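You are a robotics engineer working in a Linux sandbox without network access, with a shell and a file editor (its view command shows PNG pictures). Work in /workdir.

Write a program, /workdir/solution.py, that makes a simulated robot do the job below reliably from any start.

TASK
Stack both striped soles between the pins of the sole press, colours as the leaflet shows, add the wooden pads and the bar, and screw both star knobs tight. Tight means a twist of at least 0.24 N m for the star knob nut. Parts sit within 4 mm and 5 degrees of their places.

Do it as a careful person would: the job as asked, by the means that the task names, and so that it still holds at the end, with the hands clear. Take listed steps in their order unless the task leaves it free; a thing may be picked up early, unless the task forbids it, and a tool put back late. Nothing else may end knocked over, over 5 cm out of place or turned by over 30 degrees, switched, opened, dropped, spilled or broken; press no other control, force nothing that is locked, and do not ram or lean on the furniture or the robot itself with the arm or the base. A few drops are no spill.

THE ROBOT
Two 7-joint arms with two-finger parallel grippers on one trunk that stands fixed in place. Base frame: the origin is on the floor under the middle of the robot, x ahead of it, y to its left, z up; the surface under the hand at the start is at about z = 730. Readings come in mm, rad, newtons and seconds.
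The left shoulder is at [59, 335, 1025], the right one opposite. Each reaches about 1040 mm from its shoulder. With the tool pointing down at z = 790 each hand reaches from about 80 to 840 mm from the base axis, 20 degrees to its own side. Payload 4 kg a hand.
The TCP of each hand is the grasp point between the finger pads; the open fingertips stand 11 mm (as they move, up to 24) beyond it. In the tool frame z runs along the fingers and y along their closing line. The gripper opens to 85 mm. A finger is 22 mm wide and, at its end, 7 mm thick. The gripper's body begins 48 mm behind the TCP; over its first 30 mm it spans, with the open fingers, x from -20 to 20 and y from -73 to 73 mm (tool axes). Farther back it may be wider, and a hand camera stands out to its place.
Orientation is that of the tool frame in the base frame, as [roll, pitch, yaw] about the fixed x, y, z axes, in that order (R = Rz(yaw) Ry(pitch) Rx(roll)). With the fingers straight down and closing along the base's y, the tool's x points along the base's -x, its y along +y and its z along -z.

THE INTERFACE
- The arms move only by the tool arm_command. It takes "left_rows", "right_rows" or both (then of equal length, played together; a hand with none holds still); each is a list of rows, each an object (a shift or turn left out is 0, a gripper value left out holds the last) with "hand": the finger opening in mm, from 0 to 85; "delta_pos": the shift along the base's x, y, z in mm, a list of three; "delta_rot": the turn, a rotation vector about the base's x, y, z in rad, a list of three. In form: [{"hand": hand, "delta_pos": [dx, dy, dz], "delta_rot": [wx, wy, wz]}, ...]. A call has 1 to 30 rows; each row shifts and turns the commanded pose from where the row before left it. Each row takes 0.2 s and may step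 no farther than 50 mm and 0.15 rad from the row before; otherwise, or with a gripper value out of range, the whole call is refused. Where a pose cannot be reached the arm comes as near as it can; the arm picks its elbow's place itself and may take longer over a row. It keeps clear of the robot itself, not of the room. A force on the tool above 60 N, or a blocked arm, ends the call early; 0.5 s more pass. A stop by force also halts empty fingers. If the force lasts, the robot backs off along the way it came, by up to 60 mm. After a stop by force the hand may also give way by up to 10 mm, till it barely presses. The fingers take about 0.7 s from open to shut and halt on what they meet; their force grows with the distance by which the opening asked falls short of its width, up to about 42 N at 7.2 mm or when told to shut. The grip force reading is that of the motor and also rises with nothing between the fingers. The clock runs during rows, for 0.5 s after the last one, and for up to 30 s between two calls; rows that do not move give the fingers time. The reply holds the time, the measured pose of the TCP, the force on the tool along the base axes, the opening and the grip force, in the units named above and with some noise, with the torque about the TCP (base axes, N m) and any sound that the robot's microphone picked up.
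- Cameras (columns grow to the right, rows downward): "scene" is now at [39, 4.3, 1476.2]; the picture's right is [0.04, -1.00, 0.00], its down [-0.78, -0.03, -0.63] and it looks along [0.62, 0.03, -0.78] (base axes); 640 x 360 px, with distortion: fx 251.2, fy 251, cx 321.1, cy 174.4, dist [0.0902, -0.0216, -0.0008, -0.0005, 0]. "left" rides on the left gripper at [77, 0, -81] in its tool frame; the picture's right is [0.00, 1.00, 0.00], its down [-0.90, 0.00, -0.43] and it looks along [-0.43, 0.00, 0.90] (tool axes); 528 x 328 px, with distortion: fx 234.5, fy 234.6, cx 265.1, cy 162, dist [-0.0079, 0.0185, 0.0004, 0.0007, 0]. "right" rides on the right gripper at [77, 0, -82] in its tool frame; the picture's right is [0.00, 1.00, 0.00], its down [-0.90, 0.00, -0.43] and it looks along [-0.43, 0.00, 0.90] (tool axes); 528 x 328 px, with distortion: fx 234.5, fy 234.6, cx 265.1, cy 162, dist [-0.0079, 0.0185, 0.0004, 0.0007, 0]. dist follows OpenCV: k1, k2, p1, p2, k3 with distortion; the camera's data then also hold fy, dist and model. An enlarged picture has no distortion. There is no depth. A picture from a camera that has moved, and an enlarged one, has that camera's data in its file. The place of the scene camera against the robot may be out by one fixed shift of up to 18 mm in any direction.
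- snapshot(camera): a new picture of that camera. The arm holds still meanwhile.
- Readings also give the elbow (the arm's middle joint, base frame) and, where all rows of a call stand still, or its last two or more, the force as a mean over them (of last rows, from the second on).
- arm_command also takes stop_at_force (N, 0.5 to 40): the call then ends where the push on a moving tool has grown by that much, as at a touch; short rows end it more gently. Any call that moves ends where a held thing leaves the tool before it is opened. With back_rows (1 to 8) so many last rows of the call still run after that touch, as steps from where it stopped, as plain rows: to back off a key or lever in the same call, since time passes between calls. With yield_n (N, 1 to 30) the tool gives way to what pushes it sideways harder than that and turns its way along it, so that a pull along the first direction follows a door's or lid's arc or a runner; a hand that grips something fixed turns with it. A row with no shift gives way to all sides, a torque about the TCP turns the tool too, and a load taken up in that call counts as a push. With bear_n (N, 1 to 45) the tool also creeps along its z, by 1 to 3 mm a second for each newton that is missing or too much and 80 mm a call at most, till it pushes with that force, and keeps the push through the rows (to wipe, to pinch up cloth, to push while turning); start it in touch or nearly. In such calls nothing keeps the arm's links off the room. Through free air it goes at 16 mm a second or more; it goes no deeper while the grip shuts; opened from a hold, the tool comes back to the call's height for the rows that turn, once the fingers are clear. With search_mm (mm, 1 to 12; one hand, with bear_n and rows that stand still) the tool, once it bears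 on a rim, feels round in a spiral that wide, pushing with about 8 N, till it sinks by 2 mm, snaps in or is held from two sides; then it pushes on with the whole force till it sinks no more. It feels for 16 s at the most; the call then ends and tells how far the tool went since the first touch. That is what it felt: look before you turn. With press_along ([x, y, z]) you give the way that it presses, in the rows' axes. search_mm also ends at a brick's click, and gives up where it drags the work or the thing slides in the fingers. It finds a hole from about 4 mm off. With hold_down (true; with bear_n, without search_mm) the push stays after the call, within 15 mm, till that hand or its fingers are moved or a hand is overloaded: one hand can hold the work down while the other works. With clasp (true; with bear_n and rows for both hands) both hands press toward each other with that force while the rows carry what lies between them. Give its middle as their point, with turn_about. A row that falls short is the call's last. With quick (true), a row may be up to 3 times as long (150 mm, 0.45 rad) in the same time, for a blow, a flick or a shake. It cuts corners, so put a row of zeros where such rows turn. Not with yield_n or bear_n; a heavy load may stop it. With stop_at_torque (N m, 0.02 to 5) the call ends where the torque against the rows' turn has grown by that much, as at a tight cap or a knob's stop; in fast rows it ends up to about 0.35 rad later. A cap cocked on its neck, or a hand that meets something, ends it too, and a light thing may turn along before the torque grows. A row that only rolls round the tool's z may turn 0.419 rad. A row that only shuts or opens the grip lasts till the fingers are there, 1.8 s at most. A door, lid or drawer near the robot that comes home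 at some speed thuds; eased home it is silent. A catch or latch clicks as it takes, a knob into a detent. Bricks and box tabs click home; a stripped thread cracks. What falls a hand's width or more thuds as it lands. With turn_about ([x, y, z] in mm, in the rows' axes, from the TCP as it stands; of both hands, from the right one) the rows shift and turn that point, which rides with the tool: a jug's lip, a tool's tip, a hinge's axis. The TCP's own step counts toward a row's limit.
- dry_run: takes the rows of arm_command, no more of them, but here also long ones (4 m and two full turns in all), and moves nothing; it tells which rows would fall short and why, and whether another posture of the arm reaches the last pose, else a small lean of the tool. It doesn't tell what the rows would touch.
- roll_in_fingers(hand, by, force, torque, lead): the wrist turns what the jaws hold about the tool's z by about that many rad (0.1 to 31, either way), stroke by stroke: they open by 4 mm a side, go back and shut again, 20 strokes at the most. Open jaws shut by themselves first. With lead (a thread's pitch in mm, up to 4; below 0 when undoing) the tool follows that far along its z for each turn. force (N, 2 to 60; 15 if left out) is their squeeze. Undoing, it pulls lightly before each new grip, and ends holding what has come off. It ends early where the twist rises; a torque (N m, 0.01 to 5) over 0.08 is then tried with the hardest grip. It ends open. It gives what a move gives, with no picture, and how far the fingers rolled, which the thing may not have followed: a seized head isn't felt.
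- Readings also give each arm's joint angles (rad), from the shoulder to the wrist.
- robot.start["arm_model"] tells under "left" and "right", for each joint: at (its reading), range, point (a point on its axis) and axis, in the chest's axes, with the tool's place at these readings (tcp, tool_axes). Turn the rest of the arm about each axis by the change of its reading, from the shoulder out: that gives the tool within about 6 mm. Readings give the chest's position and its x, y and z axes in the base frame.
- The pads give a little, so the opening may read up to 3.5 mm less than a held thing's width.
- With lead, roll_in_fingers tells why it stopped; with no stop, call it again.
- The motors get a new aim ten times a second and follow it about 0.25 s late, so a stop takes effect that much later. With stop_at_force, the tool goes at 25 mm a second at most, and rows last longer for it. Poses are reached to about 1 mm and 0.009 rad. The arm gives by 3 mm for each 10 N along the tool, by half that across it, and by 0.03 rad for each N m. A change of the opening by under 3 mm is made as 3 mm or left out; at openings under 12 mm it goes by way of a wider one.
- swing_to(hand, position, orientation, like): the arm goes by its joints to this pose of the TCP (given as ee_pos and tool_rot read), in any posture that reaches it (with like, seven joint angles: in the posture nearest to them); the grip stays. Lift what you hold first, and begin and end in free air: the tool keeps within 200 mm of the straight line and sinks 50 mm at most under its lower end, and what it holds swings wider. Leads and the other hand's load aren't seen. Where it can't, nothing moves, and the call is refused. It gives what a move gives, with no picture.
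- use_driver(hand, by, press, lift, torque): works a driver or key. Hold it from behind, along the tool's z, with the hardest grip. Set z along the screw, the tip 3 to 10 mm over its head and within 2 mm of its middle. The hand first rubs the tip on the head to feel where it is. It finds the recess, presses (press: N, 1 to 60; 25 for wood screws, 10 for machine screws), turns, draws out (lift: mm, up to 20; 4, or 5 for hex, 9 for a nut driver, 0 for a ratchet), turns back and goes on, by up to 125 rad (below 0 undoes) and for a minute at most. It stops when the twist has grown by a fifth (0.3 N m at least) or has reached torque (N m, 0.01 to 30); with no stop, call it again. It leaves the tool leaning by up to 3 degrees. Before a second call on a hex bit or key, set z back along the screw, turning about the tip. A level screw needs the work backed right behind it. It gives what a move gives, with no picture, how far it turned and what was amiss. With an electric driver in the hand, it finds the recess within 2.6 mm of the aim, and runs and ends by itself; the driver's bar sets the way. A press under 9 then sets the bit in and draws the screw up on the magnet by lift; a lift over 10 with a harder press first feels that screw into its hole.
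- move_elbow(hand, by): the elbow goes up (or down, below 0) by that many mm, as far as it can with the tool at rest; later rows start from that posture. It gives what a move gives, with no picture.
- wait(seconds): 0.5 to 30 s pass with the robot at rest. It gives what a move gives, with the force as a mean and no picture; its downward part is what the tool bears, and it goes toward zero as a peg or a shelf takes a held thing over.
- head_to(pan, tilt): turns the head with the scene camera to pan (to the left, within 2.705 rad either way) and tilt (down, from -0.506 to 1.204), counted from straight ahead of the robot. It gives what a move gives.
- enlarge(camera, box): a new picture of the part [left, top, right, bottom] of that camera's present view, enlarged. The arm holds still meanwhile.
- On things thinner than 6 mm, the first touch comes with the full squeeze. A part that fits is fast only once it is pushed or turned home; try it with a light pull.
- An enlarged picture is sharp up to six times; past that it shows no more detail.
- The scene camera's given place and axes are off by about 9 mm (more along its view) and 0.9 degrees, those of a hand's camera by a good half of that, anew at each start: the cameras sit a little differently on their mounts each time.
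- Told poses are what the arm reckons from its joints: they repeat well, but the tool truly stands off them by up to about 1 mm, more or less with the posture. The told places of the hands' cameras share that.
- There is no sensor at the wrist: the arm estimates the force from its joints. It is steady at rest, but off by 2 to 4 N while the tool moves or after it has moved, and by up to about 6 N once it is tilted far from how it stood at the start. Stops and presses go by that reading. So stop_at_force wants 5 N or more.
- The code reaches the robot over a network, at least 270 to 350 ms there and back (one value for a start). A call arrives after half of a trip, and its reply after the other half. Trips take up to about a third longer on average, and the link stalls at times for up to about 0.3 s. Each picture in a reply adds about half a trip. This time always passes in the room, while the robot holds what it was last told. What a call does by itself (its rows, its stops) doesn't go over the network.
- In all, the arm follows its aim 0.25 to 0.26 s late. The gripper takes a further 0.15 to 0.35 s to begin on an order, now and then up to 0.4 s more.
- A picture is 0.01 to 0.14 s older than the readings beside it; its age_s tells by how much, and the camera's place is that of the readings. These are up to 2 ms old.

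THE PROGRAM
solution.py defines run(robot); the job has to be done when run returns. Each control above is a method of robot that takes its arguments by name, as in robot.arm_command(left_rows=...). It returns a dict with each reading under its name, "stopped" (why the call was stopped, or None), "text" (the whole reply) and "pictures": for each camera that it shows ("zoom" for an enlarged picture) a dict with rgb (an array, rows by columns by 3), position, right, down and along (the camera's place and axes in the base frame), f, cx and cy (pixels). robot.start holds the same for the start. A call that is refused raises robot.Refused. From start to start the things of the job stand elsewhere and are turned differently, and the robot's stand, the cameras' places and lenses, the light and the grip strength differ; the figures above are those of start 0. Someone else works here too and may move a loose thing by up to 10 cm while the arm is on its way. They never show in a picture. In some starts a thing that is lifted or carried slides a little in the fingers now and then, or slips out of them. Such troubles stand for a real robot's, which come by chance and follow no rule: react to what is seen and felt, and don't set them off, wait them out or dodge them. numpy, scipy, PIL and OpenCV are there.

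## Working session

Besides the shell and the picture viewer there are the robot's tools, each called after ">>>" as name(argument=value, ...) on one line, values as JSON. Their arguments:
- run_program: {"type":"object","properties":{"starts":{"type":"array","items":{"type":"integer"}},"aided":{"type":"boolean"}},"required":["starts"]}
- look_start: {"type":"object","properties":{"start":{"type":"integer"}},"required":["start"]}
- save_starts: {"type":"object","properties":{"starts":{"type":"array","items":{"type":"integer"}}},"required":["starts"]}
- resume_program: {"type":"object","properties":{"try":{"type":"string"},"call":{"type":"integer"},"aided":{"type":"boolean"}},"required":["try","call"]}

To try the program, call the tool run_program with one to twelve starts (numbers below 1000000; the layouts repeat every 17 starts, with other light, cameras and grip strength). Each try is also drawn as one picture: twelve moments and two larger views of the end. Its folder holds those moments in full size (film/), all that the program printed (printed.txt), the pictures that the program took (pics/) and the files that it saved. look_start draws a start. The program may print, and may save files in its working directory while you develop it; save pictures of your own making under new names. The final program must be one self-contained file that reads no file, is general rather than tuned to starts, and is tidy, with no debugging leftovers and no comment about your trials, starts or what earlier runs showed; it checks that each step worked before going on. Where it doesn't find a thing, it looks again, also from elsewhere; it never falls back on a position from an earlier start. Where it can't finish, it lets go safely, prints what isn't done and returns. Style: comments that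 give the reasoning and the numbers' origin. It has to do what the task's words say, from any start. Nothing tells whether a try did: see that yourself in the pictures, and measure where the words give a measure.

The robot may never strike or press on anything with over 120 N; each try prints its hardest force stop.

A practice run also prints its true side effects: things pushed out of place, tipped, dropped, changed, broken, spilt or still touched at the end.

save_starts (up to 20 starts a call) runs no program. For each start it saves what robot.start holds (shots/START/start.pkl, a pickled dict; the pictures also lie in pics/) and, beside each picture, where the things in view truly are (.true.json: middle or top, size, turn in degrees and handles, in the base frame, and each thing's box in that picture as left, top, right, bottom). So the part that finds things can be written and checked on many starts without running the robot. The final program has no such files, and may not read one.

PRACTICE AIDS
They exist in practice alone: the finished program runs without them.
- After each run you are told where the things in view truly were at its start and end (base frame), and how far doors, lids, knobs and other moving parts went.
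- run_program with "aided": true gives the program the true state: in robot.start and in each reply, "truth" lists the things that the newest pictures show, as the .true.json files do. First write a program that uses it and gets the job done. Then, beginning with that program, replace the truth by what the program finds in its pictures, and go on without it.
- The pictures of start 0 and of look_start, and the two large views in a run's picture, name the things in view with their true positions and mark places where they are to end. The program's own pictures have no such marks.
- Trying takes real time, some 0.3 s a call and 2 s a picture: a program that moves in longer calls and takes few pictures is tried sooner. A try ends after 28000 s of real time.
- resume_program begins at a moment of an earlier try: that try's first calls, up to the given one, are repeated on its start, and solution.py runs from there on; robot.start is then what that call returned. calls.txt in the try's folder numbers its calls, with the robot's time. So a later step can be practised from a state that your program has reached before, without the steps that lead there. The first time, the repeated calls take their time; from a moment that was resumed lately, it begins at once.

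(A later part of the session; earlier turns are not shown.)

>>> run_program(starts=[122,123,124,125,126,127,128,129,130,131,132,133])

```text
start 122: the program ran to its end; ended at 1365 s after 457 calls; force stops 0; side effects: none; picture: runs/041_start122/film.png
truly, at the start (base frame, mm): black sole layer middle [666.0, 221.0, 745.0], turned 84.0 degrees; orange sole layer middle [496.0, 327.0, 745.0], turned 84.0 degrees; white sole layer middle [657.0, 133.0, 745.0], turned 84.0 degrees; blue sole layer middle [478.0, 151.0, 745.0], turned 84.0 degrees; yellow sole layer middle [675.0, 308.0, 745.0], turned 84.0 degrees; pressure pad middle [487.0, 239.0, 749.0], turned 84.0 degrees; black sole layer middle [493.0, -410.0, 745.0], turned -83.0 degrees; orange sole layer middle [682.0, -475.0, 745.0], turned -83.0 degrees; white sole layer middle [482.0, -322.0, 745.0], turned -83.0 degrees; blue sole layer middle [672.0, -388.0, 745.0], turned -83.0 degrees; yellow sole layer middle [504.0, -497.0, 745.0], turned -83.0 degrees; pressure pad middle [661.0, -300.0, 749.0], turned -83.0 degrees; press bar middle [704.0, -69.0, 737.0], turned -94.0 degrees; star knob nut middle [423.0, -32.0, 740.0], turned 17.0 degrees; star knob nut middle [394.0, -151.0, 740.0], turned 153.0 degrees; slatted rest middle [577.0, 230.0, 736.0], turned -96.0 degrees
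truly, at the end (base frame, mm): black sole layer middle [550.0, -22.0, 745.0], turned 91.0 degrees; orange sole layer middle [550.0, -22.0, 751.0], turned 90.0 degrees; white sole layer middle [550.0, -22.0, 757.0], turned 90.0 degrees; blue sole layer middle [549.0, -23.0, 763.0], turned 90.0 degrees; yellow sole layer middle [550.0, -23.0, 769.0], turned 90.0 degrees; pressure pad middle [551.0, -22.0, 779.0], turned 90.0 degrees; black sole layer middle [550.0, -118.0, 745.0], turned -91.0 degrees; orange sole layer middle [550.0, -117.0, 751.0], turned -90.0 degrees; white sole layer middle [549.0, -118.0, 757.0], turned -91.0 degrees; blue sole layer middle [549.0, -117.0, 763.0], turned -90.0 degrees; yellow sole layer middle [549.0, -118.0, 768.0], turned -90.0 degrees; pressure pad middle [550.0, -117.0, 778.0], turned -90.0 degrees; press bar middle [550.0, -70.0, 793.0], turned -90.0 degrees; star knob nut middle [550.0, -186.0, 810.0], turned 41.0 degrees; star knob nut middle [550.0, 46.0, 810.0], turned 64.0 degrees; header card middle [545.0, -658.0, 805.0], turned 0.0 degrees
The left knob holds a twist of 0.50 N m.
The right knob holds a twist of 0.46 N m.
The left knob holds a twist of 0.52 N m.
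The job is done.

start 123: the program ran to its end; ended at 1370 s after 472 calls; force stops 0; side effects: none; picture: runs/041_start123/film.png
truly, at the start (base frame, mm): black sole layer middle [726.0, 336.0, 745.0], turned 84.0 degrees; orange sole layer middle [557.0, 444.0, 745.0], turned 84.0 degrees; white sole layer middle [716.0, 249.0, 745.0], turned 84.0 degrees; blue sole layer middle [537.0, 269.0, 745.0], turned 84.0 degrees; yellow sole layer middle [736.0, 423.0, 745.0], turned 84.0 degrees; pressure pad middle [547.0, 356.0, 749.0], turned 84.0 degrees; black sole layer middle [544.0, -303.0, 745.0], turned -82.0 degrees; orange sole layer middle [734.0, -364.0, 745.0], turned -82.0 degrees; white sole layer middle [531.0, -216.0, 745.0], turned -82.0 degrees; blue sole layer middle [722.0, -277.0, 745.0], turned -82.0 degrees; yellow sole layer middle [556.0, -390.0, 745.0], turned -82.0 degrees; pressure pad middle [709.0, -190.0, 749.0], turned -82.0 degrees; press bar middle [775.0, 51.0, 737.0], turned -83.0 degrees; star knob nut middle [500.0, 37.0, 740.0], turned 106.0 degrees; star knob nut middle [478.0, -25.0, 740.0], turned 39.0 degrees; slatted rest middle [633.0, -290.0, 736.0], turned -82.0 degrees
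truly, at the end (base frame, mm): black sole layer middle [649.0, 78.0, 745.0], turned 91.0 degrees; orange sole layer middle [650.0, 78.0, 751.0], turned 91.0 degrees; white sole layer middle [650.0, 77.0, 757.0], turned 90.0 degrees; blue sole layer middle [649.0, 78.0, 763.0], turned 91.0 degrees; yellow sole layer middle [649.0, 78.0, 769.0], turned 91.0 degrees; pressure pad middle [650.0, 78.0, 779.0], turned 90.0 degrees; black sole layer middle [650.0, -18.0, 745.0], turned -91.0 degrees; orange sole layer middle [650.0, -17.0, 751.0], turned -91.0 degrees; white sole layer middle [649.0, -18.0, 757.0], turned -91.0 degrees; blue sole layer middle [649.0, -18.0, 763.0], turned -91.0 degrees; yellow sole layer middle [649.0, -18.0, 768.0], turned -91.0 degrees; pressure pad middle [650.0, -17.0, 778.0], turned -90.0 degrees; press bar middle [651.0, 30.0, 793.0], turned -90.0 degrees; star knob nut middle [650.0, 146.0, 810.0], turned 42.0 degrees; star knob nut middle [650.0, -86.0, 810.0], turned 71.0 degrees; header card middle [645.0, -558.0, 805.0], turned 0.0 degrees
The bar: it lies out of reach.
The left knob holds a twist of 0.76 N m.
The right knob holds a twist of 0.78 N m.
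The left knob holds a twist of 0.43 N m.
The job is done.

start 124: the program ran to its end; ended at 1369 s after 460 calls; force stops 0; side effects: none; picture: runs/041_start124/film.png
truly, at the start (base frame, mm): black sole layer middle [755.0, 349.0, 745.0], turned 85.0 degrees; orange sole layer middle [583.0, 452.0, 745.0], turned 85.0 degrees; white sole layer middle [747.0, 261.0, 745.0], turned 85.0 degrees; blue sole layer middle [568.0, 276.0, 745.0], turned 85.0 degrees; yellow sole layer middle [762.0, 437.0, 745.0], turned 85.0 degrees; pressure pad middle [575.0, 364.0, 749.0], turned 85.0 degrees; black sole layer middle [576.0, -282.0, 745.0], turned -80.0 degrees; orange sole layer middle [769.0, -338.0, 745.0], turned -80.0 degrees; white sole layer middle [561.0, -196.0, 745.0], turned -80.0 degrees; blue sole layer middle [754.0, -251.0, 745.0], turned -80.0 degrees; yellow sole layer middle [591.0, -369.0, 745.0], turned -80.0 degrees; pressure pad middle [736.0, -143.0, 749.0], turned 100.0 degrees; press bar middle [794.0, 51.0, 737.0], turned -83.0 degrees; star knob nut middle [532.0, -59.0, 740.0], turned 135.0 degrees; star knob nut middle [487.0, 98.0, 740.0], turned -101.0 degrees; slatted rest middle [665.0, 357.0, 736.0], turned -95.0 degrees
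truly, at the end (base frame, mm): black sole layer middle [650.0, 78.0, 745.0], turned 90.0 degrees; orange sole layer middle [650.0, 78.0, 751.0], turned 91.0 degrees; white sole layer middle [650.0, 77.0, 757.0], turned 91.0 degrees; blue sole layer middle [649.0, 77.0, 763.0], turned 90.0 degrees; yellow sole layer middle [649.0, 77.0, 769.0], turned 90.0 degrees; pressure pad middle [650.0, 78.0, 779.0], turned 90.0 degrees; white sole layer middle [650.0, -17.0, 757.0], turned -91.0 degrees; blue sole layer middle [650.0, -17.0, 763.0], turned -91.0 degrees; pressure pad middle [650.0, -18.0, 778.0], turned -90.0 degrees; press bar middle [649.0, 29.0, 793.0], turned -90.0 degrees; star knob nut middle [650.0, -86.0, 810.0], turned -126.0 degrees; star knob nut middle [650.0, 146.0, 810.0], turned -180.0 degrees; header card middle [645.0, -558.0, 805.0], turned 0.0 degrees; one-slot divider middle [645.0, -593.0, 755.0], turned 0.0 degrees; three-slot divider middle [645.0, -631.0, 755.0], turned 0.0 degrees; card stand middle [645.0, -631.0, 741.0], turned -90.0 degrees
The left knob holds a twist of 0.67 N m.
The right knob holds a twist of 0.43 N m.
The left knob holds a twist of 0.57 N m.
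The job is done.

start 125: the program ran to its end; ended at 1361 s after 483 calls; force stops 0; side effects: none; picture: runs/041_start125/film.png
truly, at the start (base frame, mm): black sole layer middle [672.0, 359.0, 745.0], turned 91.0 degrees; orange sole layer middle [491.0, 445.0, 745.0], turned 91.0 degrees; white sole layer middle [673.0, 271.0, 745.0], turned 91.0 degrees; blue sole layer middle [493.0, 269.0, 745.0], turned 91.0 degrees; yellow sole layer middle [671.0, 447.0, 745.0], turned 91.0 degrees; pressure pad middle [492.0, 357.0, 749.0], turned 91.0 degrees; black sole layer middle [575.0, -291.0, 745.0], turned -81.0 degrees; orange sole layer middle [766.0, -351.0, 745.0], turned -81.0 degrees; white sole layer middle [562.0, -204.0, 745.0], turned -81.0 degrees; blue sole layer middle [753.0, -264.0, 745.0], turned -81.0 degrees; yellow sole layer middle [588.0, -378.0, 745.0], turned -81.0 degrees; pressure pad middle [740.0, -177.0, 749.0], turned -81.0 degrees; press bar middle [758.0, 47.0, 737.0], turned -86.0 degrees; star knob nut middle [469.0, 116.0, 740.0], turned 111.0 degrees; star knob nut middle [482.0, 6.0, 740.0], turned -178.0 degrees; slatted rest middle [583.0, 358.0, 736.0], turned -89.0 degrees
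truly, at the end (base frame, mm): black sole layer middle [600.0, 77.0, 745.0], turned 91.0 degrees; orange sole layer middle [600.0, 78.0, 751.0], turned 91.0 degrees; white sole layer middle [600.0, 78.0, 757.0], turned 91.0 degrees; blue sole layer middle [600.0, 78.0, 763.0], turned 91.0 degrees; yellow sole layer middle [600.0, 78.0, 769.0], turned 91.0 degrees; pressure pad middle [600.0, 77.0, 779.0], turned 90.0 degrees; orange sole layer middle [600.0, -18.0, 751.0], turned -91.0 degrees; white sole layer middle [600.0, -17.0, 757.0], turned -91.0 degrees; blue sole layer middle [600.0, -18.0, 763.0], turned -90.0 degrees; pressure pad middle [600.0, -18.0, 779.0], turned -90.0 degrees; press bar middle [600.0, 29.0, 793.0], turned -90.0 degrees; star knob nut middle [600.0, 146.0, 810.0], turned 50.0 degrees; star knob nut middle [600.0, -86.0, 810.0], turned -127.0 degrees; header card middle [595.0, -558.0, 805.0], turned 0.0 degrees; one-slot divider middle [595.0, -593.0, 755.0], turned 0.0 degrees; three-slot divider middle [595.0, -631.0, 755.0], turned 0.0 degrees
The left blue layer: the left arm did not arrive (stopped in row 8 (left hand): the held thing left the tool; the commanded pose is now the measured one).
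The left knob holds a twist of 1.03 N m.
The right knob holds a twist of 0.96 N m.
The left knob holds a twist of 0.74 N m.
The job is done.

start 126: the program ran to its end; ended at 1292 s after 462 calls; force stops 0; side effects: none; picture: runs/041_start126/film.png
truly, at the start (base frame, mm): black sole layer middle [633.0, 175.0, 745.0], turned 88.0 degrees; orange sole layer middle [456.0, 269.0, 745.0], turned 88.0 degrees; white sole layer middle [629.0, 87.0, 745.0], turned 88.0 degrees; blue sole layer middle [450.0, 93.0, 745.0], turned 88.0 degrees; yellow sole layer middle [636.0, 263.0, 745.0], turned 88.0 degrees; pressure pad middle [453.0, 181.0, 749.0], turned 88.0 degrees; black sole layer middle [441.0, -429.0, 745.0], turned -90.0 degrees; orange sole layer middle [620.0, -518.0, 745.0], turned -90.0 degrees; white sole layer middle [441.0, -341.0, 745.0], turned -90.0 degrees; blue sole layer middle [621.0, -430.0, 745.0], turned -90.0 degrees; yellow sole layer middle [440.0, -517.0, 745.0], turned -90.0 degrees; pressure pad middle [621.0, -342.0, 749.0], turned -90.0 degrees; press bar middle [683.0, -113.0, 737.0], turned -92.0 degrees; star knob nut middle [368.0, -224.0, 740.0], turned -84.0 degrees; star knob nut middle [436.0, -134.0, 740.0], turned 39.0 degrees; slatted rest middle [543.0, 178.0, 736.0], turned -92.0 degrees
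truly, at the end (base frame, mm): black sole layer middle [550.0, -72.0, 745.0], turned 91.0 degrees; orange sole layer middle [550.0, -72.0, 751.0], turned 91.0 degrees; white sole layer middle [550.0, -73.0, 757.0], turned 90.0 degrees; blue sole layer middle [550.0, -72.0, 763.0], turned 91.0 degrees; yellow sole layer middle [549.0, -72.0, 769.0], turned 91.0 degrees; pressure pad middle [549.0, -73.0, 779.0], turned 90.0 degrees; black sole layer middle [550.0, -167.0, 745.0], turned -91.0 degrees; orange sole layer middle [550.0, -168.0, 751.0], turned -91.0 degrees; white sole layer middle [550.0, -168.0, 757.0], turned -91.0 degrees; blue sole layer middle [550.0, -168.0, 763.0], turned -91.0 degrees; yellow sole layer middle [550.0, -168.0, 769.0], turned -91.0 degrees; pressure pad middle [549.0, -167.0, 779.0], turned -90.0 degrees; press bar middle [550.0, -120.0, 793.0], turned -90.0 degrees; star knob nut middle [550.0, -4.0, 810.0], turned -172.0 degrees; star knob nut middle [550.0, -236.0, 810.0], turned 161.0 degrees; slatted rest middle [531.0, -430.0, 736.0], turned -90.0 degrees
The left knob holds a twist of 0.48 N m.
The right knob holds a twist of 0.51 N m.
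The left knob holds a twist of 0.42 N m.
The job is done.

start 127: the program ran to its end; ended at 1346 s after 471 calls; force stops 0; side effects: none; picture: runs/041_start127/film.png
truly, at the start (base frame, mm): black sole layer middle [703.0, 415.0, 745.0], turned 87.0 degrees; orange sole layer middle [527.0, 511.0, 745.0], turned 87.0 degrees; white sole layer middle [699.0, 327.0, 745.0], turned 87.0 degrees; blue sole layer middle [519.0, 335.0, 745.0], turned 87.0 degrees; yellow sole layer middle [707.0, 502.0, 745.0], turned 87.0 degrees; pressure pad middle [523.0, 423.0, 749.0], turned 87.0 degrees; black sole layer middle [464.0, -236.0, 745.0], turned -95.0 degrees; orange sole layer middle [636.0, -341.0, 745.0], turned -95.0 degrees; white sole layer middle [473.0, -149.0, 745.0], turned -95.0 degrees; blue sole layer middle [644.0, -253.0, 745.0], turned -95.0 degrees; yellow sole layer middle [456.0, -324.0, 745.0], turned -95.0 degrees; pressure pad middle [652.0, -165.0, 749.0], turned -95.0 degrees; press bar middle [691.0, 86.0, 737.0], turned -100.0 degrees; star knob nut middle [375.0, -36.0, 740.0], turned -53.0 degrees; star knob nut middle [392.0, 102.0, 740.0], turned -7.0 degrees; slatted rest middle [613.0, 419.0, 736.0], turned -93.0 degrees
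truly, at the end (base frame, mm): black sole layer middle [549.0, 128.0, 745.0], turned 91.0 degrees; orange sole layer middle [550.0, 128.0, 751.0], turned 91.0 degrees; white sole layer middle [549.0, 128.0, 757.0], turned 90.0 degrees; blue sole layer middle [550.0, 128.0, 763.0], turned 91.0 degrees; yellow sole layer middle [550.0, 127.0, 769.0], turned 90.0 degrees; pressure pad middle [550.0, 127.0, 779.0], turned 90.0 degrees; pressure pad middle [550.0, 32.0, 778.0], turned -90.0 degrees; press bar middle [551.0, 80.0, 793.0], turned -90.0 degrees; star knob nut middle [550.0, -36.0, 810.0], turned 14.0 degrees; star knob nut middle [550.0, 196.0, 810.0], turned -123.0 degrees; header card middle [545.0, -508.0, 805.0], turned 0.0 degrees; one-slot divider middle [545.0, -543.0, 755.0], turned 0.0 degrees; three-slot divider middle [545.0, -581.0, 755.0], turned 0.0 degrees; one-slot divider middle [545.0, -619.0, 755.0], turned 0.0 degrees; card stand middle [545.0, -581.0, 741.0], turned -90.0 degrees; one-slot divider middle [545.0, -657.0, 755.0], turned 0.0 degrees
The left knob holds a twist of 0.64 N m.
The right knob holds a twist of 0.76 N m.
The left knob holds a twist of 0.66 N m.
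The job is done.

start 128: the program ran to its end; ended at 1368 s after 469 calls; force stops 0; side effects: none; picture: runs/041_start128/film.png
truly, at the start (base frame, mm): black sole layer middle [696.0, 195.0, 745.0], turned 85.0 degrees; orange sole layer middle [525.0, 299.0, 745.0], turned 85.0 degrees; white sole layer middle [688.0, 107.0, 745.0], turned 85.0 degrees; blue sole layer middle [509.0, 124.0, 745.0], turned 85.0 degrees; yellow sole layer middle [704.0, 282.0, 745.0], turned 85.0 degrees; pressure pad middle [517.0, 211.0, 749.0], turned 85.0 degrees; black sole layer middle [519.0, -439.0, 745.0], turned -79.0 degrees; orange sole layer middle [712.0, -492.0, 745.0], turned -79.0 degrees; white sole layer middle [502.0, -352.0, 745.0], turned -79.0 degrees; blue sole layer middle [695.0, -405.0, 745.0], turned -79.0 degrees; yellow sole layer middle [535.0, -525.0, 745.0], turned -79.0 degrees; pressure pad middle [679.0, -319.0, 749.0], turned -79.0 degrees; press bar middle [718.0, -98.0, 737.0], turned -94.0 degrees; star knob nut middle [470.0, -152.0, 740.0], turned 98.0 degrees; star knob nut middle [455.0, -39.0, 740.0], turned 55.0 degrees; slatted rest middle [607.0, -422.0, 736.0], turned -79.0 degrees
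truly, at the end (base frame, mm): black sole layer middle [600.0, -72.0, 745.0], turned 91.0 degrees; orange sole layer middle [600.0, -72.0, 751.0], turned 91.0 degrees; white sole layer middle [599.0, -72.0, 757.0], turned 90.0 degrees; blue sole layer middle [599.0, -72.0, 763.0], turned 91.0 degrees; yellow sole layer middle [600.0, -72.0, 769.0], turned 90.0 degrees; pressure pad middle [600.0, -72.0, 779.0], turned 90.0 degrees; black sole layer middle [600.0, -167.0, 745.0], turned -91.0 degrees; orange sole layer middle [600.0, -168.0, 751.0], turned -91.0 degrees; white sole layer middle [600.0, -168.0, 757.0], turned -90.0 degrees; blue sole layer middle [600.0, -168.0, 763.0], turned -90.0 degrees; yellow sole layer middle [599.0, -167.0, 769.0], turned -90.0 degrees; pressure pad middle [600.0, -167.0, 779.0], turned -90.0 degrees; press bar middle [600.0, -120.0, 793.0], turned -90.0 degrees; star knob nut middle [600.0, -4.0, 810.0], turned 32.0 degrees; star knob nut middle [600.0, -236.0, 810.0], turned 153.0 degrees; header card middle [595.0, -708.0, 805.0], turned 0.0 degrees
The right knob: it is not where it was.
The left knob holds a twist of 0.68 N m.
The right knob holds a twist of 0.65 N m.
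The left knob holds a twist of 0.60 N m.
The job is done.

start 129: the program ran to its end; ended at 1372 s after 472 calls; force stops 0; side effects: none; picture: runs/041_start129/film.png
truly, at the start (base frame, mm): black sole layer middle [728.0, 305.0, 745.0], turned 87.0 degrees; orange sole layer middle [553.0, 404.0, 745.0], turned 87.0 degrees; white sole layer middle [723.0, 217.0, 745.0], turned 87.0 degrees; blue sole layer middle [543.0, 228.0, 745.0], turned 87.0 degrees; yellow sole layer middle [733.0, 393.0, 745.0], turned 87.0 degrees; pressure pad middle [548.0, 316.0, 749.0], turned 87.0 degrees; black sole layer middle [561.0, -352.0, 745.0], turned -77.0 degrees; orange sole layer middle [756.0, -396.0, 745.0], turned -77.0 degrees; white sole layer middle [541.0, -266.0, 745.0], turned -77.0 degrees; blue sole layer middle [736.0, -311.0, 745.0], turned -77.0 degrees; yellow sole layer middle [581.0, -437.0, 745.0], turned -77.0 degrees; pressure pad middle [716.0, -225.0, 749.0], turned -77.0 degrees; press bar middle [796.0, -10.0, 737.0], turned -91.0 degrees; star knob nut middle [469.0, 33.0, 740.0], turned -165.0 degrees; star knob nut middle [484.0, -45.0, 740.0], turned 69.0 degrees; slatted rest middle [649.0, -332.0, 736.0], turned -77.0 degrees
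truly, at the end (base frame, mm): black sole layer middle [650.0, 28.0, 745.0], turned 90.0 degrees; orange sole layer middle [650.0, 28.0, 751.0], turned 91.0 degrees; white sole layer middle [649.0, 28.0, 757.0], turned 91.0 degrees; blue sole layer middle [650.0, 28.0, 763.0], turned 91.0 degrees; yellow sole layer middle [650.0, 27.0, 769.0], turned 91.0 degrees; pressure pad middle [650.0, 27.0, 779.0], turned 90.0 degrees; black sole layer middle [650.0, -68.0, 745.0], turned -91.0 degrees; orange sole layer middle [650.0, -67.0, 751.0], turned -90.0 degrees; white sole layer middle [650.0, -68.0, 757.0], turned -91.0 degrees; blue sole layer middle [650.0, -68.0, 763.0], turned -91.0 degrees; yellow sole layer middle [650.0, -68.0, 768.0], turned -91.0 degrees; pressure pad middle [649.0, -67.0, 778.0], turned -90.0 degrees; press bar middle [650.0, -20.0, 793.0], turned -90.0 degrees; star knob nut middle [650.0, 96.0, 810.0], turned 111.0 degrees; star knob nut middle [650.0, -136.0, 810.0], turned 143.0 degrees; header card middle [645.0, -608.0, 805.0], turned 0.0 degrees
The left knob holds a twist of 0.55 N m.
The right knob holds a twist of 0.57 N m.
The left knob holds a twist of 0.54 N m.
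The job is done.

start 130: the program ran to its end; ended at 1360 s after 467 calls; force stops 0; side effects: none; picture: runs/041_start130/film.png
truly, at the start (base frame, mm): black sole layer middle [710.0, 182.0, 745.0], turned 87.0 degrees; orange sole layer middle [534.0, 278.0, 745.0], turned 87.0 degrees; white sole layer middle [706.0, 94.0, 745.0], turned 87.0 degrees; blue sole layer middle [526.0, 102.0, 745.0], turned 87.0 degrees; yellow sole layer middle [714.0, 270.0, 745.0], turned 87.0 degrees; pressure pad middle [530.0, 190.0, 749.0], turned 87.0 degrees; black sole layer middle [529.0, -441.0, 745.0], turned -80.0 degrees; orange sole layer middle [722.0, -496.0, 745.0], turned -80.0 degrees; white sole layer middle [514.0, -354.0, 745.0], turned -80.0 degrees; blue sole layer middle [706.0, -409.0, 745.0], turned -80.0 degrees; yellow sole layer middle [545.0, -528.0, 745.0], turned -80.0 degrees; pressure pad middle [691.0, -323.0, 749.0], turned -80.0 degrees; press bar middle [723.0, -120.0, 737.0], turned -90.0 degrees; star knob nut middle [433.0, -182.0, 740.0], turned 121.0 degrees; star knob nut middle [455.0, -120.0, 740.0], turned 70.0 degrees; slatted rest middle [621.0, 186.0, 736.0], turned -93.0 degrees
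truly, at the end (base frame, mm): black sole layer middle [600.0, -72.0, 745.0], turned 91.0 degrees; orange sole layer middle [600.0, -72.0, 751.0], turned 91.0 degrees; white sole layer middle [600.0, -72.0, 757.0], turned 91.0 degrees; blue sole layer middle [599.0, -72.0, 763.0], turned 90.0 degrees; yellow sole layer middle [600.0, -73.0, 769.0], turned 91.0 degrees; pressure pad middle [600.0, -72.0, 779.0], turned 90.0 degrees; black sole layer middle [600.0, -168.0, 745.0], turned -91.0 degrees; orange sole layer middle [600.0, -168.0, 751.0], turned -91.0 degrees; white sole layer middle [600.0, -168.0, 757.0], turned -91.0 degrees; blue sole layer middle [600.0, -168.0, 763.0], turned -91.0 degrees; yellow sole layer middle [600.0, -168.0, 768.0], turned -90.0 degrees; pressure pad middle [600.0, -168.0, 778.0], turned -90.0 degrees; press bar middle [599.0, -120.0, 793.0], turned -90.0 degrees; star knob nut middle [600.0, -236.0, 810.0], turned -100.0 degrees; star knob nut middle [600.0, -4.0, 810.0], turned -55.0 degrees; header card middle [595.0, -708.0, 805.0], turned 0.0 degrees
The left knob holds a twist of 0.51 N m.
The right knob holds a twist of 0.58 N m.
The left knob holds a twist of 0.33 N m.
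The job is done.

start 131: the program ran to its end; ended at 1386 s after 486 calls; force stops 0; side effects: none; picture: runs/041_start131/film.png
truly, at the start (base frame, mm): black sole layer middle [702.0, 180.0, 745.0], turned 88.0 degrees; orange sole layer middle [526.0, 275.0, 745.0], turned 88.0 degrees; white sole layer middle [698.0, 92.0, 745.0], turned 88.0 degrees; blue sole layer middle [518.0, 99.0, 745.0], turned 88.0 degrees; yellow sole layer middle [705.0, 268.0, 745.0], turned 88.0 degrees; pressure pad middle [522.0, 187.0, 749.0], turned 88.0 degrees; black sole layer middle [526.0, -449.0, 745.0], turned -91.0 degrees; orange sole layer middle [705.0, -540.0, 745.0], turned -91.0 degrees; white sole layer middle [527.0, -361.0, 745.0], turned -91.0 degrees; blue sole layer middle [706.0, -452.0, 745.0], turned -91.0 degrees; yellow sole layer middle [525.0, -537.0, 745.0], turned -91.0 degrees; pressure pad middle [707.0, -364.0, 749.0], turned -91.0 degrees; press bar middle [717.0, -106.0, 737.0], turned -89.0 degrees; star knob nut middle [484.0, -66.0, 740.0], turned -47.0 degrees; star knob nut middle [419.0, -82.0, 740.0], turned 177.0 degrees; slatted rest middle [612.0, 184.0, 736.0], turned -92.0 degrees
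truly, at the end (base frame, mm): black sole layer middle [600.0, -72.0, 745.0], turned 91.0 degrees; orange sole layer middle [600.0, -73.0, 751.0], turned 90.0 degrees; white sole layer middle [599.0, -73.0, 757.0], turned 90.0 degrees; blue sole layer middle [600.0, -72.0, 763.0], turned 91.0 degrees; yellow sole layer middle [600.0, -73.0, 769.0], turned 90.0 degrees; pressure pad middle [600.0, -73.0, 779.0], turned 90.0 degrees; black sole layer middle [600.0, -168.0, 745.0], turned -91.0 degrees; orange sole layer middle [599.0, -167.0, 751.0], turned -90.0 degrees; white sole layer middle [600.0, -167.0, 757.0], turned -91.0 degrees; blue sole layer middle [599.0, -168.0, 763.0], turned -91.0 degrees; yellow sole layer middle [600.0, -167.0, 769.0], turned -91.0 degrees; pressure pad middle [600.0, -167.0, 778.0], turned -90.0 degrees; press bar middle [601.0, -120.0, 793.0], turned -90.0 degrees; star knob nut middle [600.0, -236.0, 810.0], turned 69.0 degrees; star knob nut middle [600.0, -4.0, 810.0], turned 115.0 degrees; header card middle [595.0, -708.0, 805.0], turned 0.0 degrees
The left knob: it is not where it was.
The left knob holds a twist of 0.50 N m.
The right knob holds a twist of 0.63 N m.
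The left knob holds a twist of 0.49 N m.
The job is done.

start 132: the program ran to its end; ended at 1338 s after 471 calls; force stops 0; side effects: none; picture: runs/041_start132/film.png
truly, at the start (base frame, mm): black sole layer middle [697.0, 213.0, 745.0], turned 91.0 degrees; orange sole layer middle [515.0, 297.0, 745.0], turned 91.0 degrees; white sole layer middle [700.0, 125.0, 745.0], turned 91.0 degrees; blue sole layer middle [520.0, 121.0, 745.0], turned 91.0 degrees; yellow sole layer middle [695.0, 301.0, 745.0], turned 91.0 degrees; pressure pad middle [517.0, 209.0, 749.0], turned 91.0 degrees; black sole layer middle [496.0, -466.0, 745.0], turned -82.0 degrees; orange sole layer middle [686.0, -530.0, 745.0], turned -82.0 degrees; white sole layer middle [484.0, -379.0, 745.0], turned -82.0 degrees; blue sole layer middle [674.0, -442.0, 745.0], turned -82.0 degrees; yellow sole layer middle [507.0, -553.0, 745.0], turned -82.0 degrees; pressure pad middle [662.0, -355.0, 749.0], turned -82.0 degrees; press bar middle [721.0, -102.0, 737.0], turned -95.0 degrees; star knob nut middle [411.0, -146.0, 740.0], turned -94.0 degrees; star knob nut middle [434.0, -276.0, 740.0], turned 88.0 degrees; slatted rest middle [585.0, -455.0, 736.0], turned -82.0 degrees
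truly, at the end (base frame, mm): black sole layer middle [550.0, -72.0, 745.0], turned 91.0 degrees; orange sole layer middle [549.0, -73.0, 751.0], turned 90.0 degrees; white sole layer middle [550.0, -72.0, 757.0], turned 91.0 degrees; blue sole layer middle [549.0, -72.0, 763.0], turned 90.0 degrees; yellow sole layer middle [550.0, -72.0, 769.0], turned 91.0 degrees; pressure pad middle [550.0, -72.0, 779.0], turned 90.0 degrees; black sole layer middle [550.0, -168.0, 745.0], turned -91.0 degrees; orange sole layer middle [549.0, -168.0, 751.0], turned -90.0 degrees; white sole layer middle [550.0, -168.0, 757.0], turned -91.0 degrees; blue sole layer middle [549.0, -167.0, 763.0], turned -90.0 degrees; yellow sole layer middle [550.0, -168.0, 769.0], turned -91.0 degrees; pressure pad middle [549.0, -168.0, 779.0], turned -90.0 degrees; press bar middle [550.0, -120.0, 793.0], turned -90.0 degrees; star knob nut middle [550.0, -236.0, 810.0], turned -88.0 degrees; star knob nut middle [550.0, -4.0, 810.0], turned -31.0 degrees; header card middle [545.0, -708.0, 805.0], turned 0.0 degrees
The left knob holds a twist of 0.63 N m.
The right knob holds a twist of 0.78 N m.
The left knob holds a twist of 0.33 N m.
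The job is done.

start 133: the program ran to its end; ended at 1315 s after 461 calls; force stops 0; side effects: none; picture: runs/041_start133/film.png
truly, at the start (base frame, mm): black sole layer middle [629.0, 261.0, 745.0], turned 88.0 degrees; orange sole layer middle [452.0, 354.0, 745.0], turned 88.0 degrees; white sole layer middle [626.0, 173.0, 745.0], turned 88.0 degrees; blue sole layer middle [447.0, 178.0, 745.0], turned 88.0 degrees; yellow sole layer middle [632.0, 348.0, 745.0], turned 88.0 degrees; pressure pad middle [449.0, 266.0, 749.0], turned 88.0 degrees; black sole layer middle [537.0, -328.0, 745.0], turned -101.0 degrees; orange sole layer middle [698.0, -447.0, 745.0], turned -101.0 degrees; white sole layer middle [553.0, -241.0, 745.0], turned -101.0 degrees; blue sole layer middle [714.0, -361.0, 745.0], turned -101.0 degrees; yellow sole layer middle [521.0, -414.0, 745.0], turned -101.0 degrees; pressure pad middle [757.0, -234.0, 748.0], turned 96.0 degrees; press bar middle [725.0, -10.0, 737.0], turned -85.0 degrees; star knob nut middle [389.0, 63.0, 740.0], turned -91.0 degrees; star knob nut middle [423.0, -113.0, 740.0], turned -154.0 degrees; slatted rest middle [539.0, 264.0, 736.0], turned -92.0 degrees
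truly, at the end (base frame, mm): black sole layer middle [549.0, 28.0, 745.0], turned 91.0 degrees; orange sole layer middle [550.0, 28.0, 751.0], turned 90.0 degrees; white sole layer middle [550.0, 28.0, 757.0], turned 90.0 degrees; blue sole layer middle [550.0, 28.0, 763.0], turned 90.0 degrees; yellow sole layer middle [550.0, 28.0, 769.0], turned 91.0 degrees; pressure pad middle [549.0, 28.0, 779.0], turned 90.0 degrees; black sole layer middle [550.0, -68.0, 745.0], turned -90.0 degrees; orange sole layer middle [550.0, -68.0, 751.0], turned -90.0 degrees; white sole layer middle [550.0, -67.0, 757.0], turned -91.0 degrees; blue sole layer middle [550.0, -68.0, 763.0], turned -89.0 degrees; yellow sole layer middle [550.0, -67.0, 769.0], turned -91.0 degrees; pressure pad middle [550.0, -69.0, 779.0], turned -90.0 degrees; press bar middle [550.0, -20.0, 793.0], turned -90.0 degrees; star knob nut middle [550.0, 96.0, 810.0], turned -155.0 degrees; star knob nut middle [550.0, -136.0, 810.0], turned -95.0 degrees; header card middle [545.0, -608.0, 805.0], turned 0.0 degrees
The left knob holds a twist of 0.57 N m.
The right knob holds a twist of 0.54 N m.
The left knob holds a twist of 0.60 N m.
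The job is done.
```

```bash
cd /workdir && cat dev/mont.py; ls runs/041_start127/film | tail -5; ls runs/041_start127/pics | tail -8; ls runs/041_start123/pics | sed -n '95,135p' | grep png | tr '\n' ' '; grep -n -v "arm_command\|enlarge" runs/041_start123/calls.txt | head -20
```

```text
import sys,cv2,numpy as np
def mont(ims,cols=3,size=(528,328),out='/workdir/tmp/all.png',labels=None):
    a=[]
    for i,im in enumerate(ims):
        l=labels[i] if labels else str(i)
        if isinstance(im,str): l=im.split('/')[-1][:-4]; im=cv2.imread(im)
        im=cv2.resize(np.ascontiguousarray(im),size,interpolation=cv2.INTER_AREA if im.shape[1]>size[0] else cv2.INTER_LINEAR); cv2.putText(im,l,(5,16),0,0.5,(0,0,255),1); a.append(im)
    while len(a)%cols: a.append(a[0]*0)
    cv2.imwrite(out,np.vstack([np.hstack(a[i:i+cols]) for i in range(0,len(a),cols)]))
if __name__=='__main__': mont(sys.argv[1:])
07_485s.png
08_718s.png
09_920s.png
10_1173s.png
11_1346s.png
505_zoom.json
505_zoom.png
511_zoom.json
511_zoom.png
519_zoom.json
519_zoom.png
522_zoom.json
522_zoom.png
151_zoom.png 156_zoom.png 158_zoom.png 165_zoom.png 168_zoom.png 170_zoom.png 175_zoom.png 179_zoom.png 181_zoom.png 188_zoom.png 190_zoom.png 192_zoom.png 195_zoom.png 199_zoom.png 203_zoom.png 206_zoom.png 212_zoom.png 214_zoom.png 216_zoom.png 219_zoom.png 3:3 15.1 s head_to
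4:4 15.5 s snapshot
340:340 753.2 s roll_in_fingers
341:341 815.2 s roll_in_fingers
342:342 837.9 s roll_in_fingers
363:363 943.7 s roll_in_fingers
364:364 1004.8 s roll_in_fingers
365:365 1030.7 s roll_in_fingers
373:373 1113.4 s roll_in_fingers
374:374 1126.0 s roll_in_fingers
375:375 1138.7 s roll_in_fingers
390:390 1204.8 s roll_in_fingers
391:391 1216.9 s roll_in_fingers
392:392 1229.2 s roll_in_fingers
```

```bash
cd /workdir && ls runs/041_start123/pics/*.png | awk -F/ '{print $4}' | awk -F_ '$1>=295 && $1<=350' | tr '\n' ' '; python dev/mont.py $(ls runs/041_start123/pics/*.png | awk -F/ '{split($4,a,"_"); if (a[1]>=308 && a[1]<=345) print}' | head -12)
```

```text
298_zoom.png 300_zoom.png 303_zoom.png 309_zoom.png 311_zoom.png 313_zoom.png 315_zoom.png 320_zoom.png 324_zoom.png 326_zoom.png 332_zoom.png 335_zoom.png 337_zoom.png 339_zoom.png 343_zoom.png 347_zoom.png 349_zoom.png 
```

View /workdir/tmp/all.png

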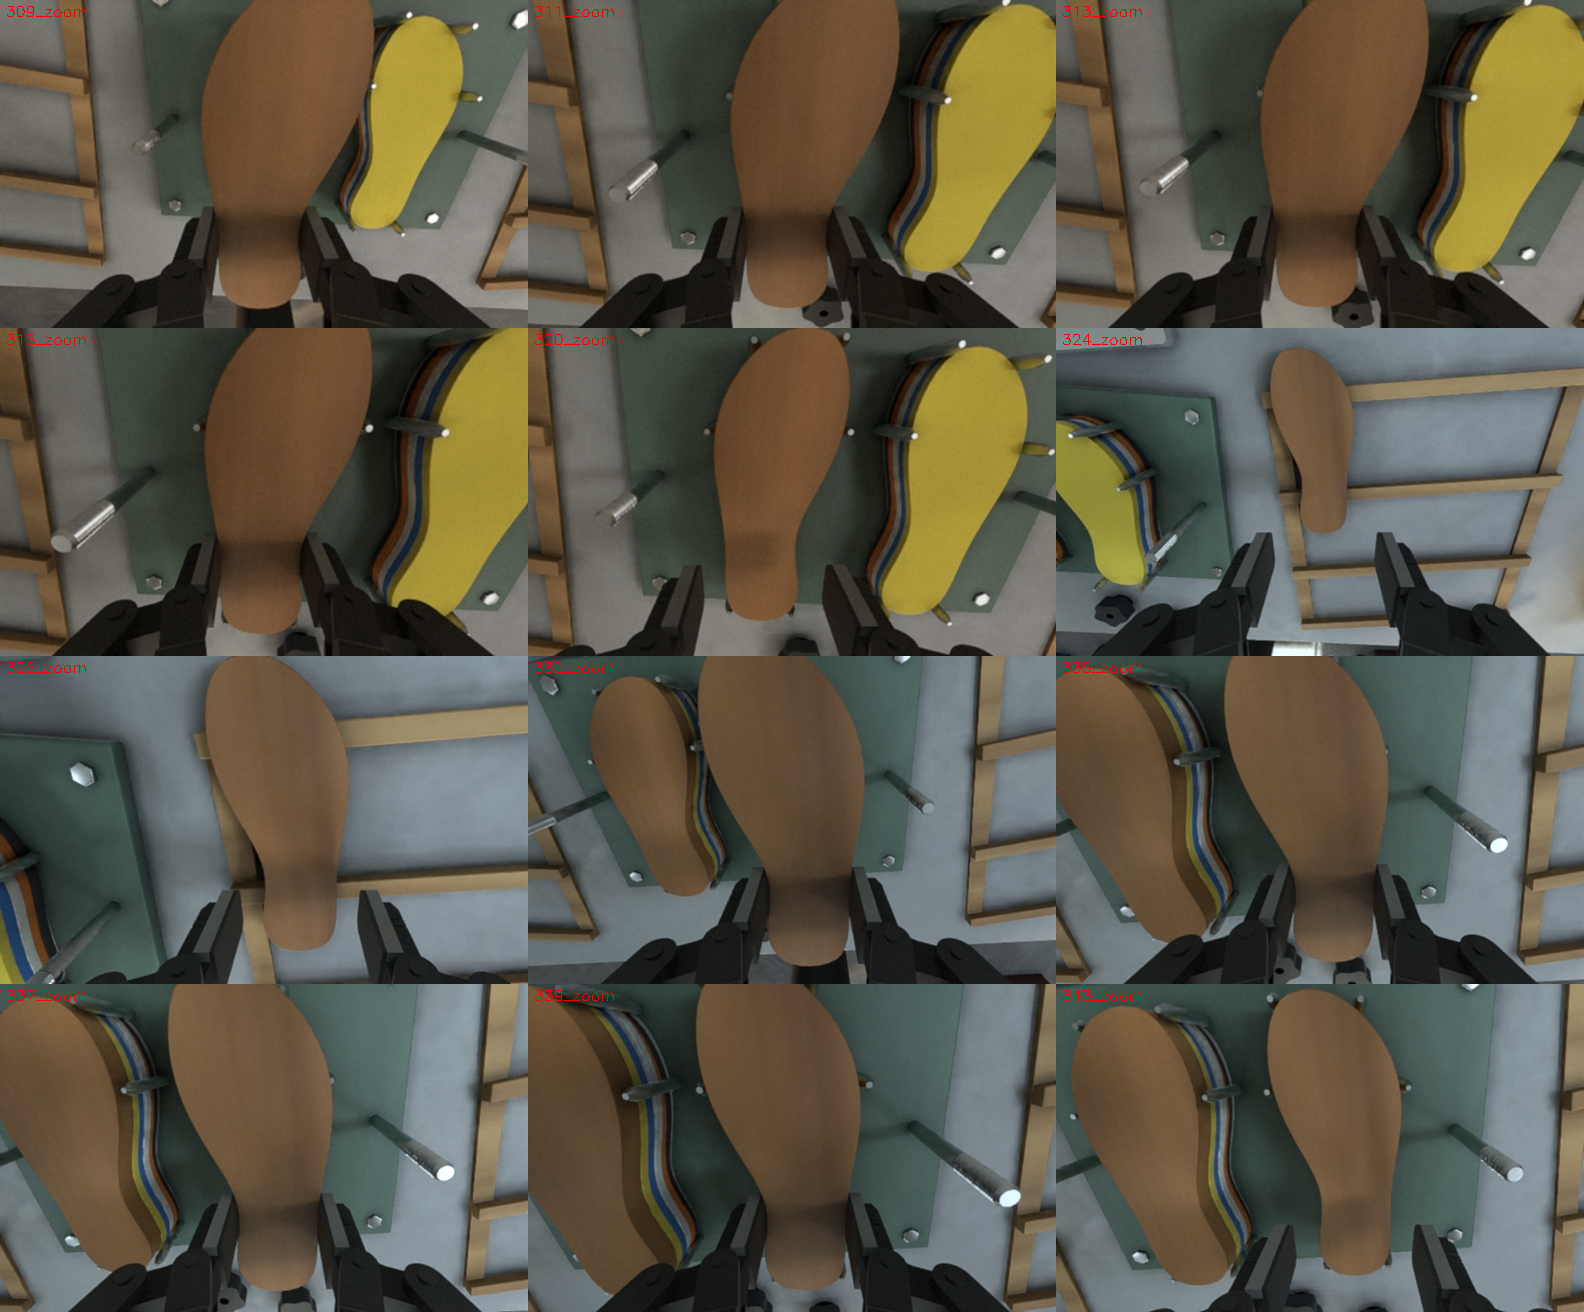

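```bash
cd /workdir && python dev/mont.py $(ls runs/041_start123/pics/*.png | awk -F/ '{split($4,a,"_"); if (a[1]>=345 && a[1]<=385) print}' | head -9); sed -n 283,305p runs/041_start123/calls.txt | tr '\n' ';'
```

```text
283 585.7 s arm_command;284 588.0 s arm_command;285 590.3 s arm_command;286 593.2 s arm_command;287 593.6 s enlarge;288 597.1 s arm_command;289 597.5 s enlarge;290 598.8 s arm_command;291 599.1 s enlarge;292 601.9 s arm_command;293 602.2 s enlarge;294 603.9 s arm_command;295 606.2 s arm_command;296 607.2 s arm_command;297 607.6 s enlarge;298 611.4 s arm_command;299 615.6 s arm_command;300 619.9 s arm_command;301 620.2 s enlarge;302 623.6 s arm_command;303 624.0 s enlarge;304 629.7 s arm_command;305 630.1 s enlarge;
```

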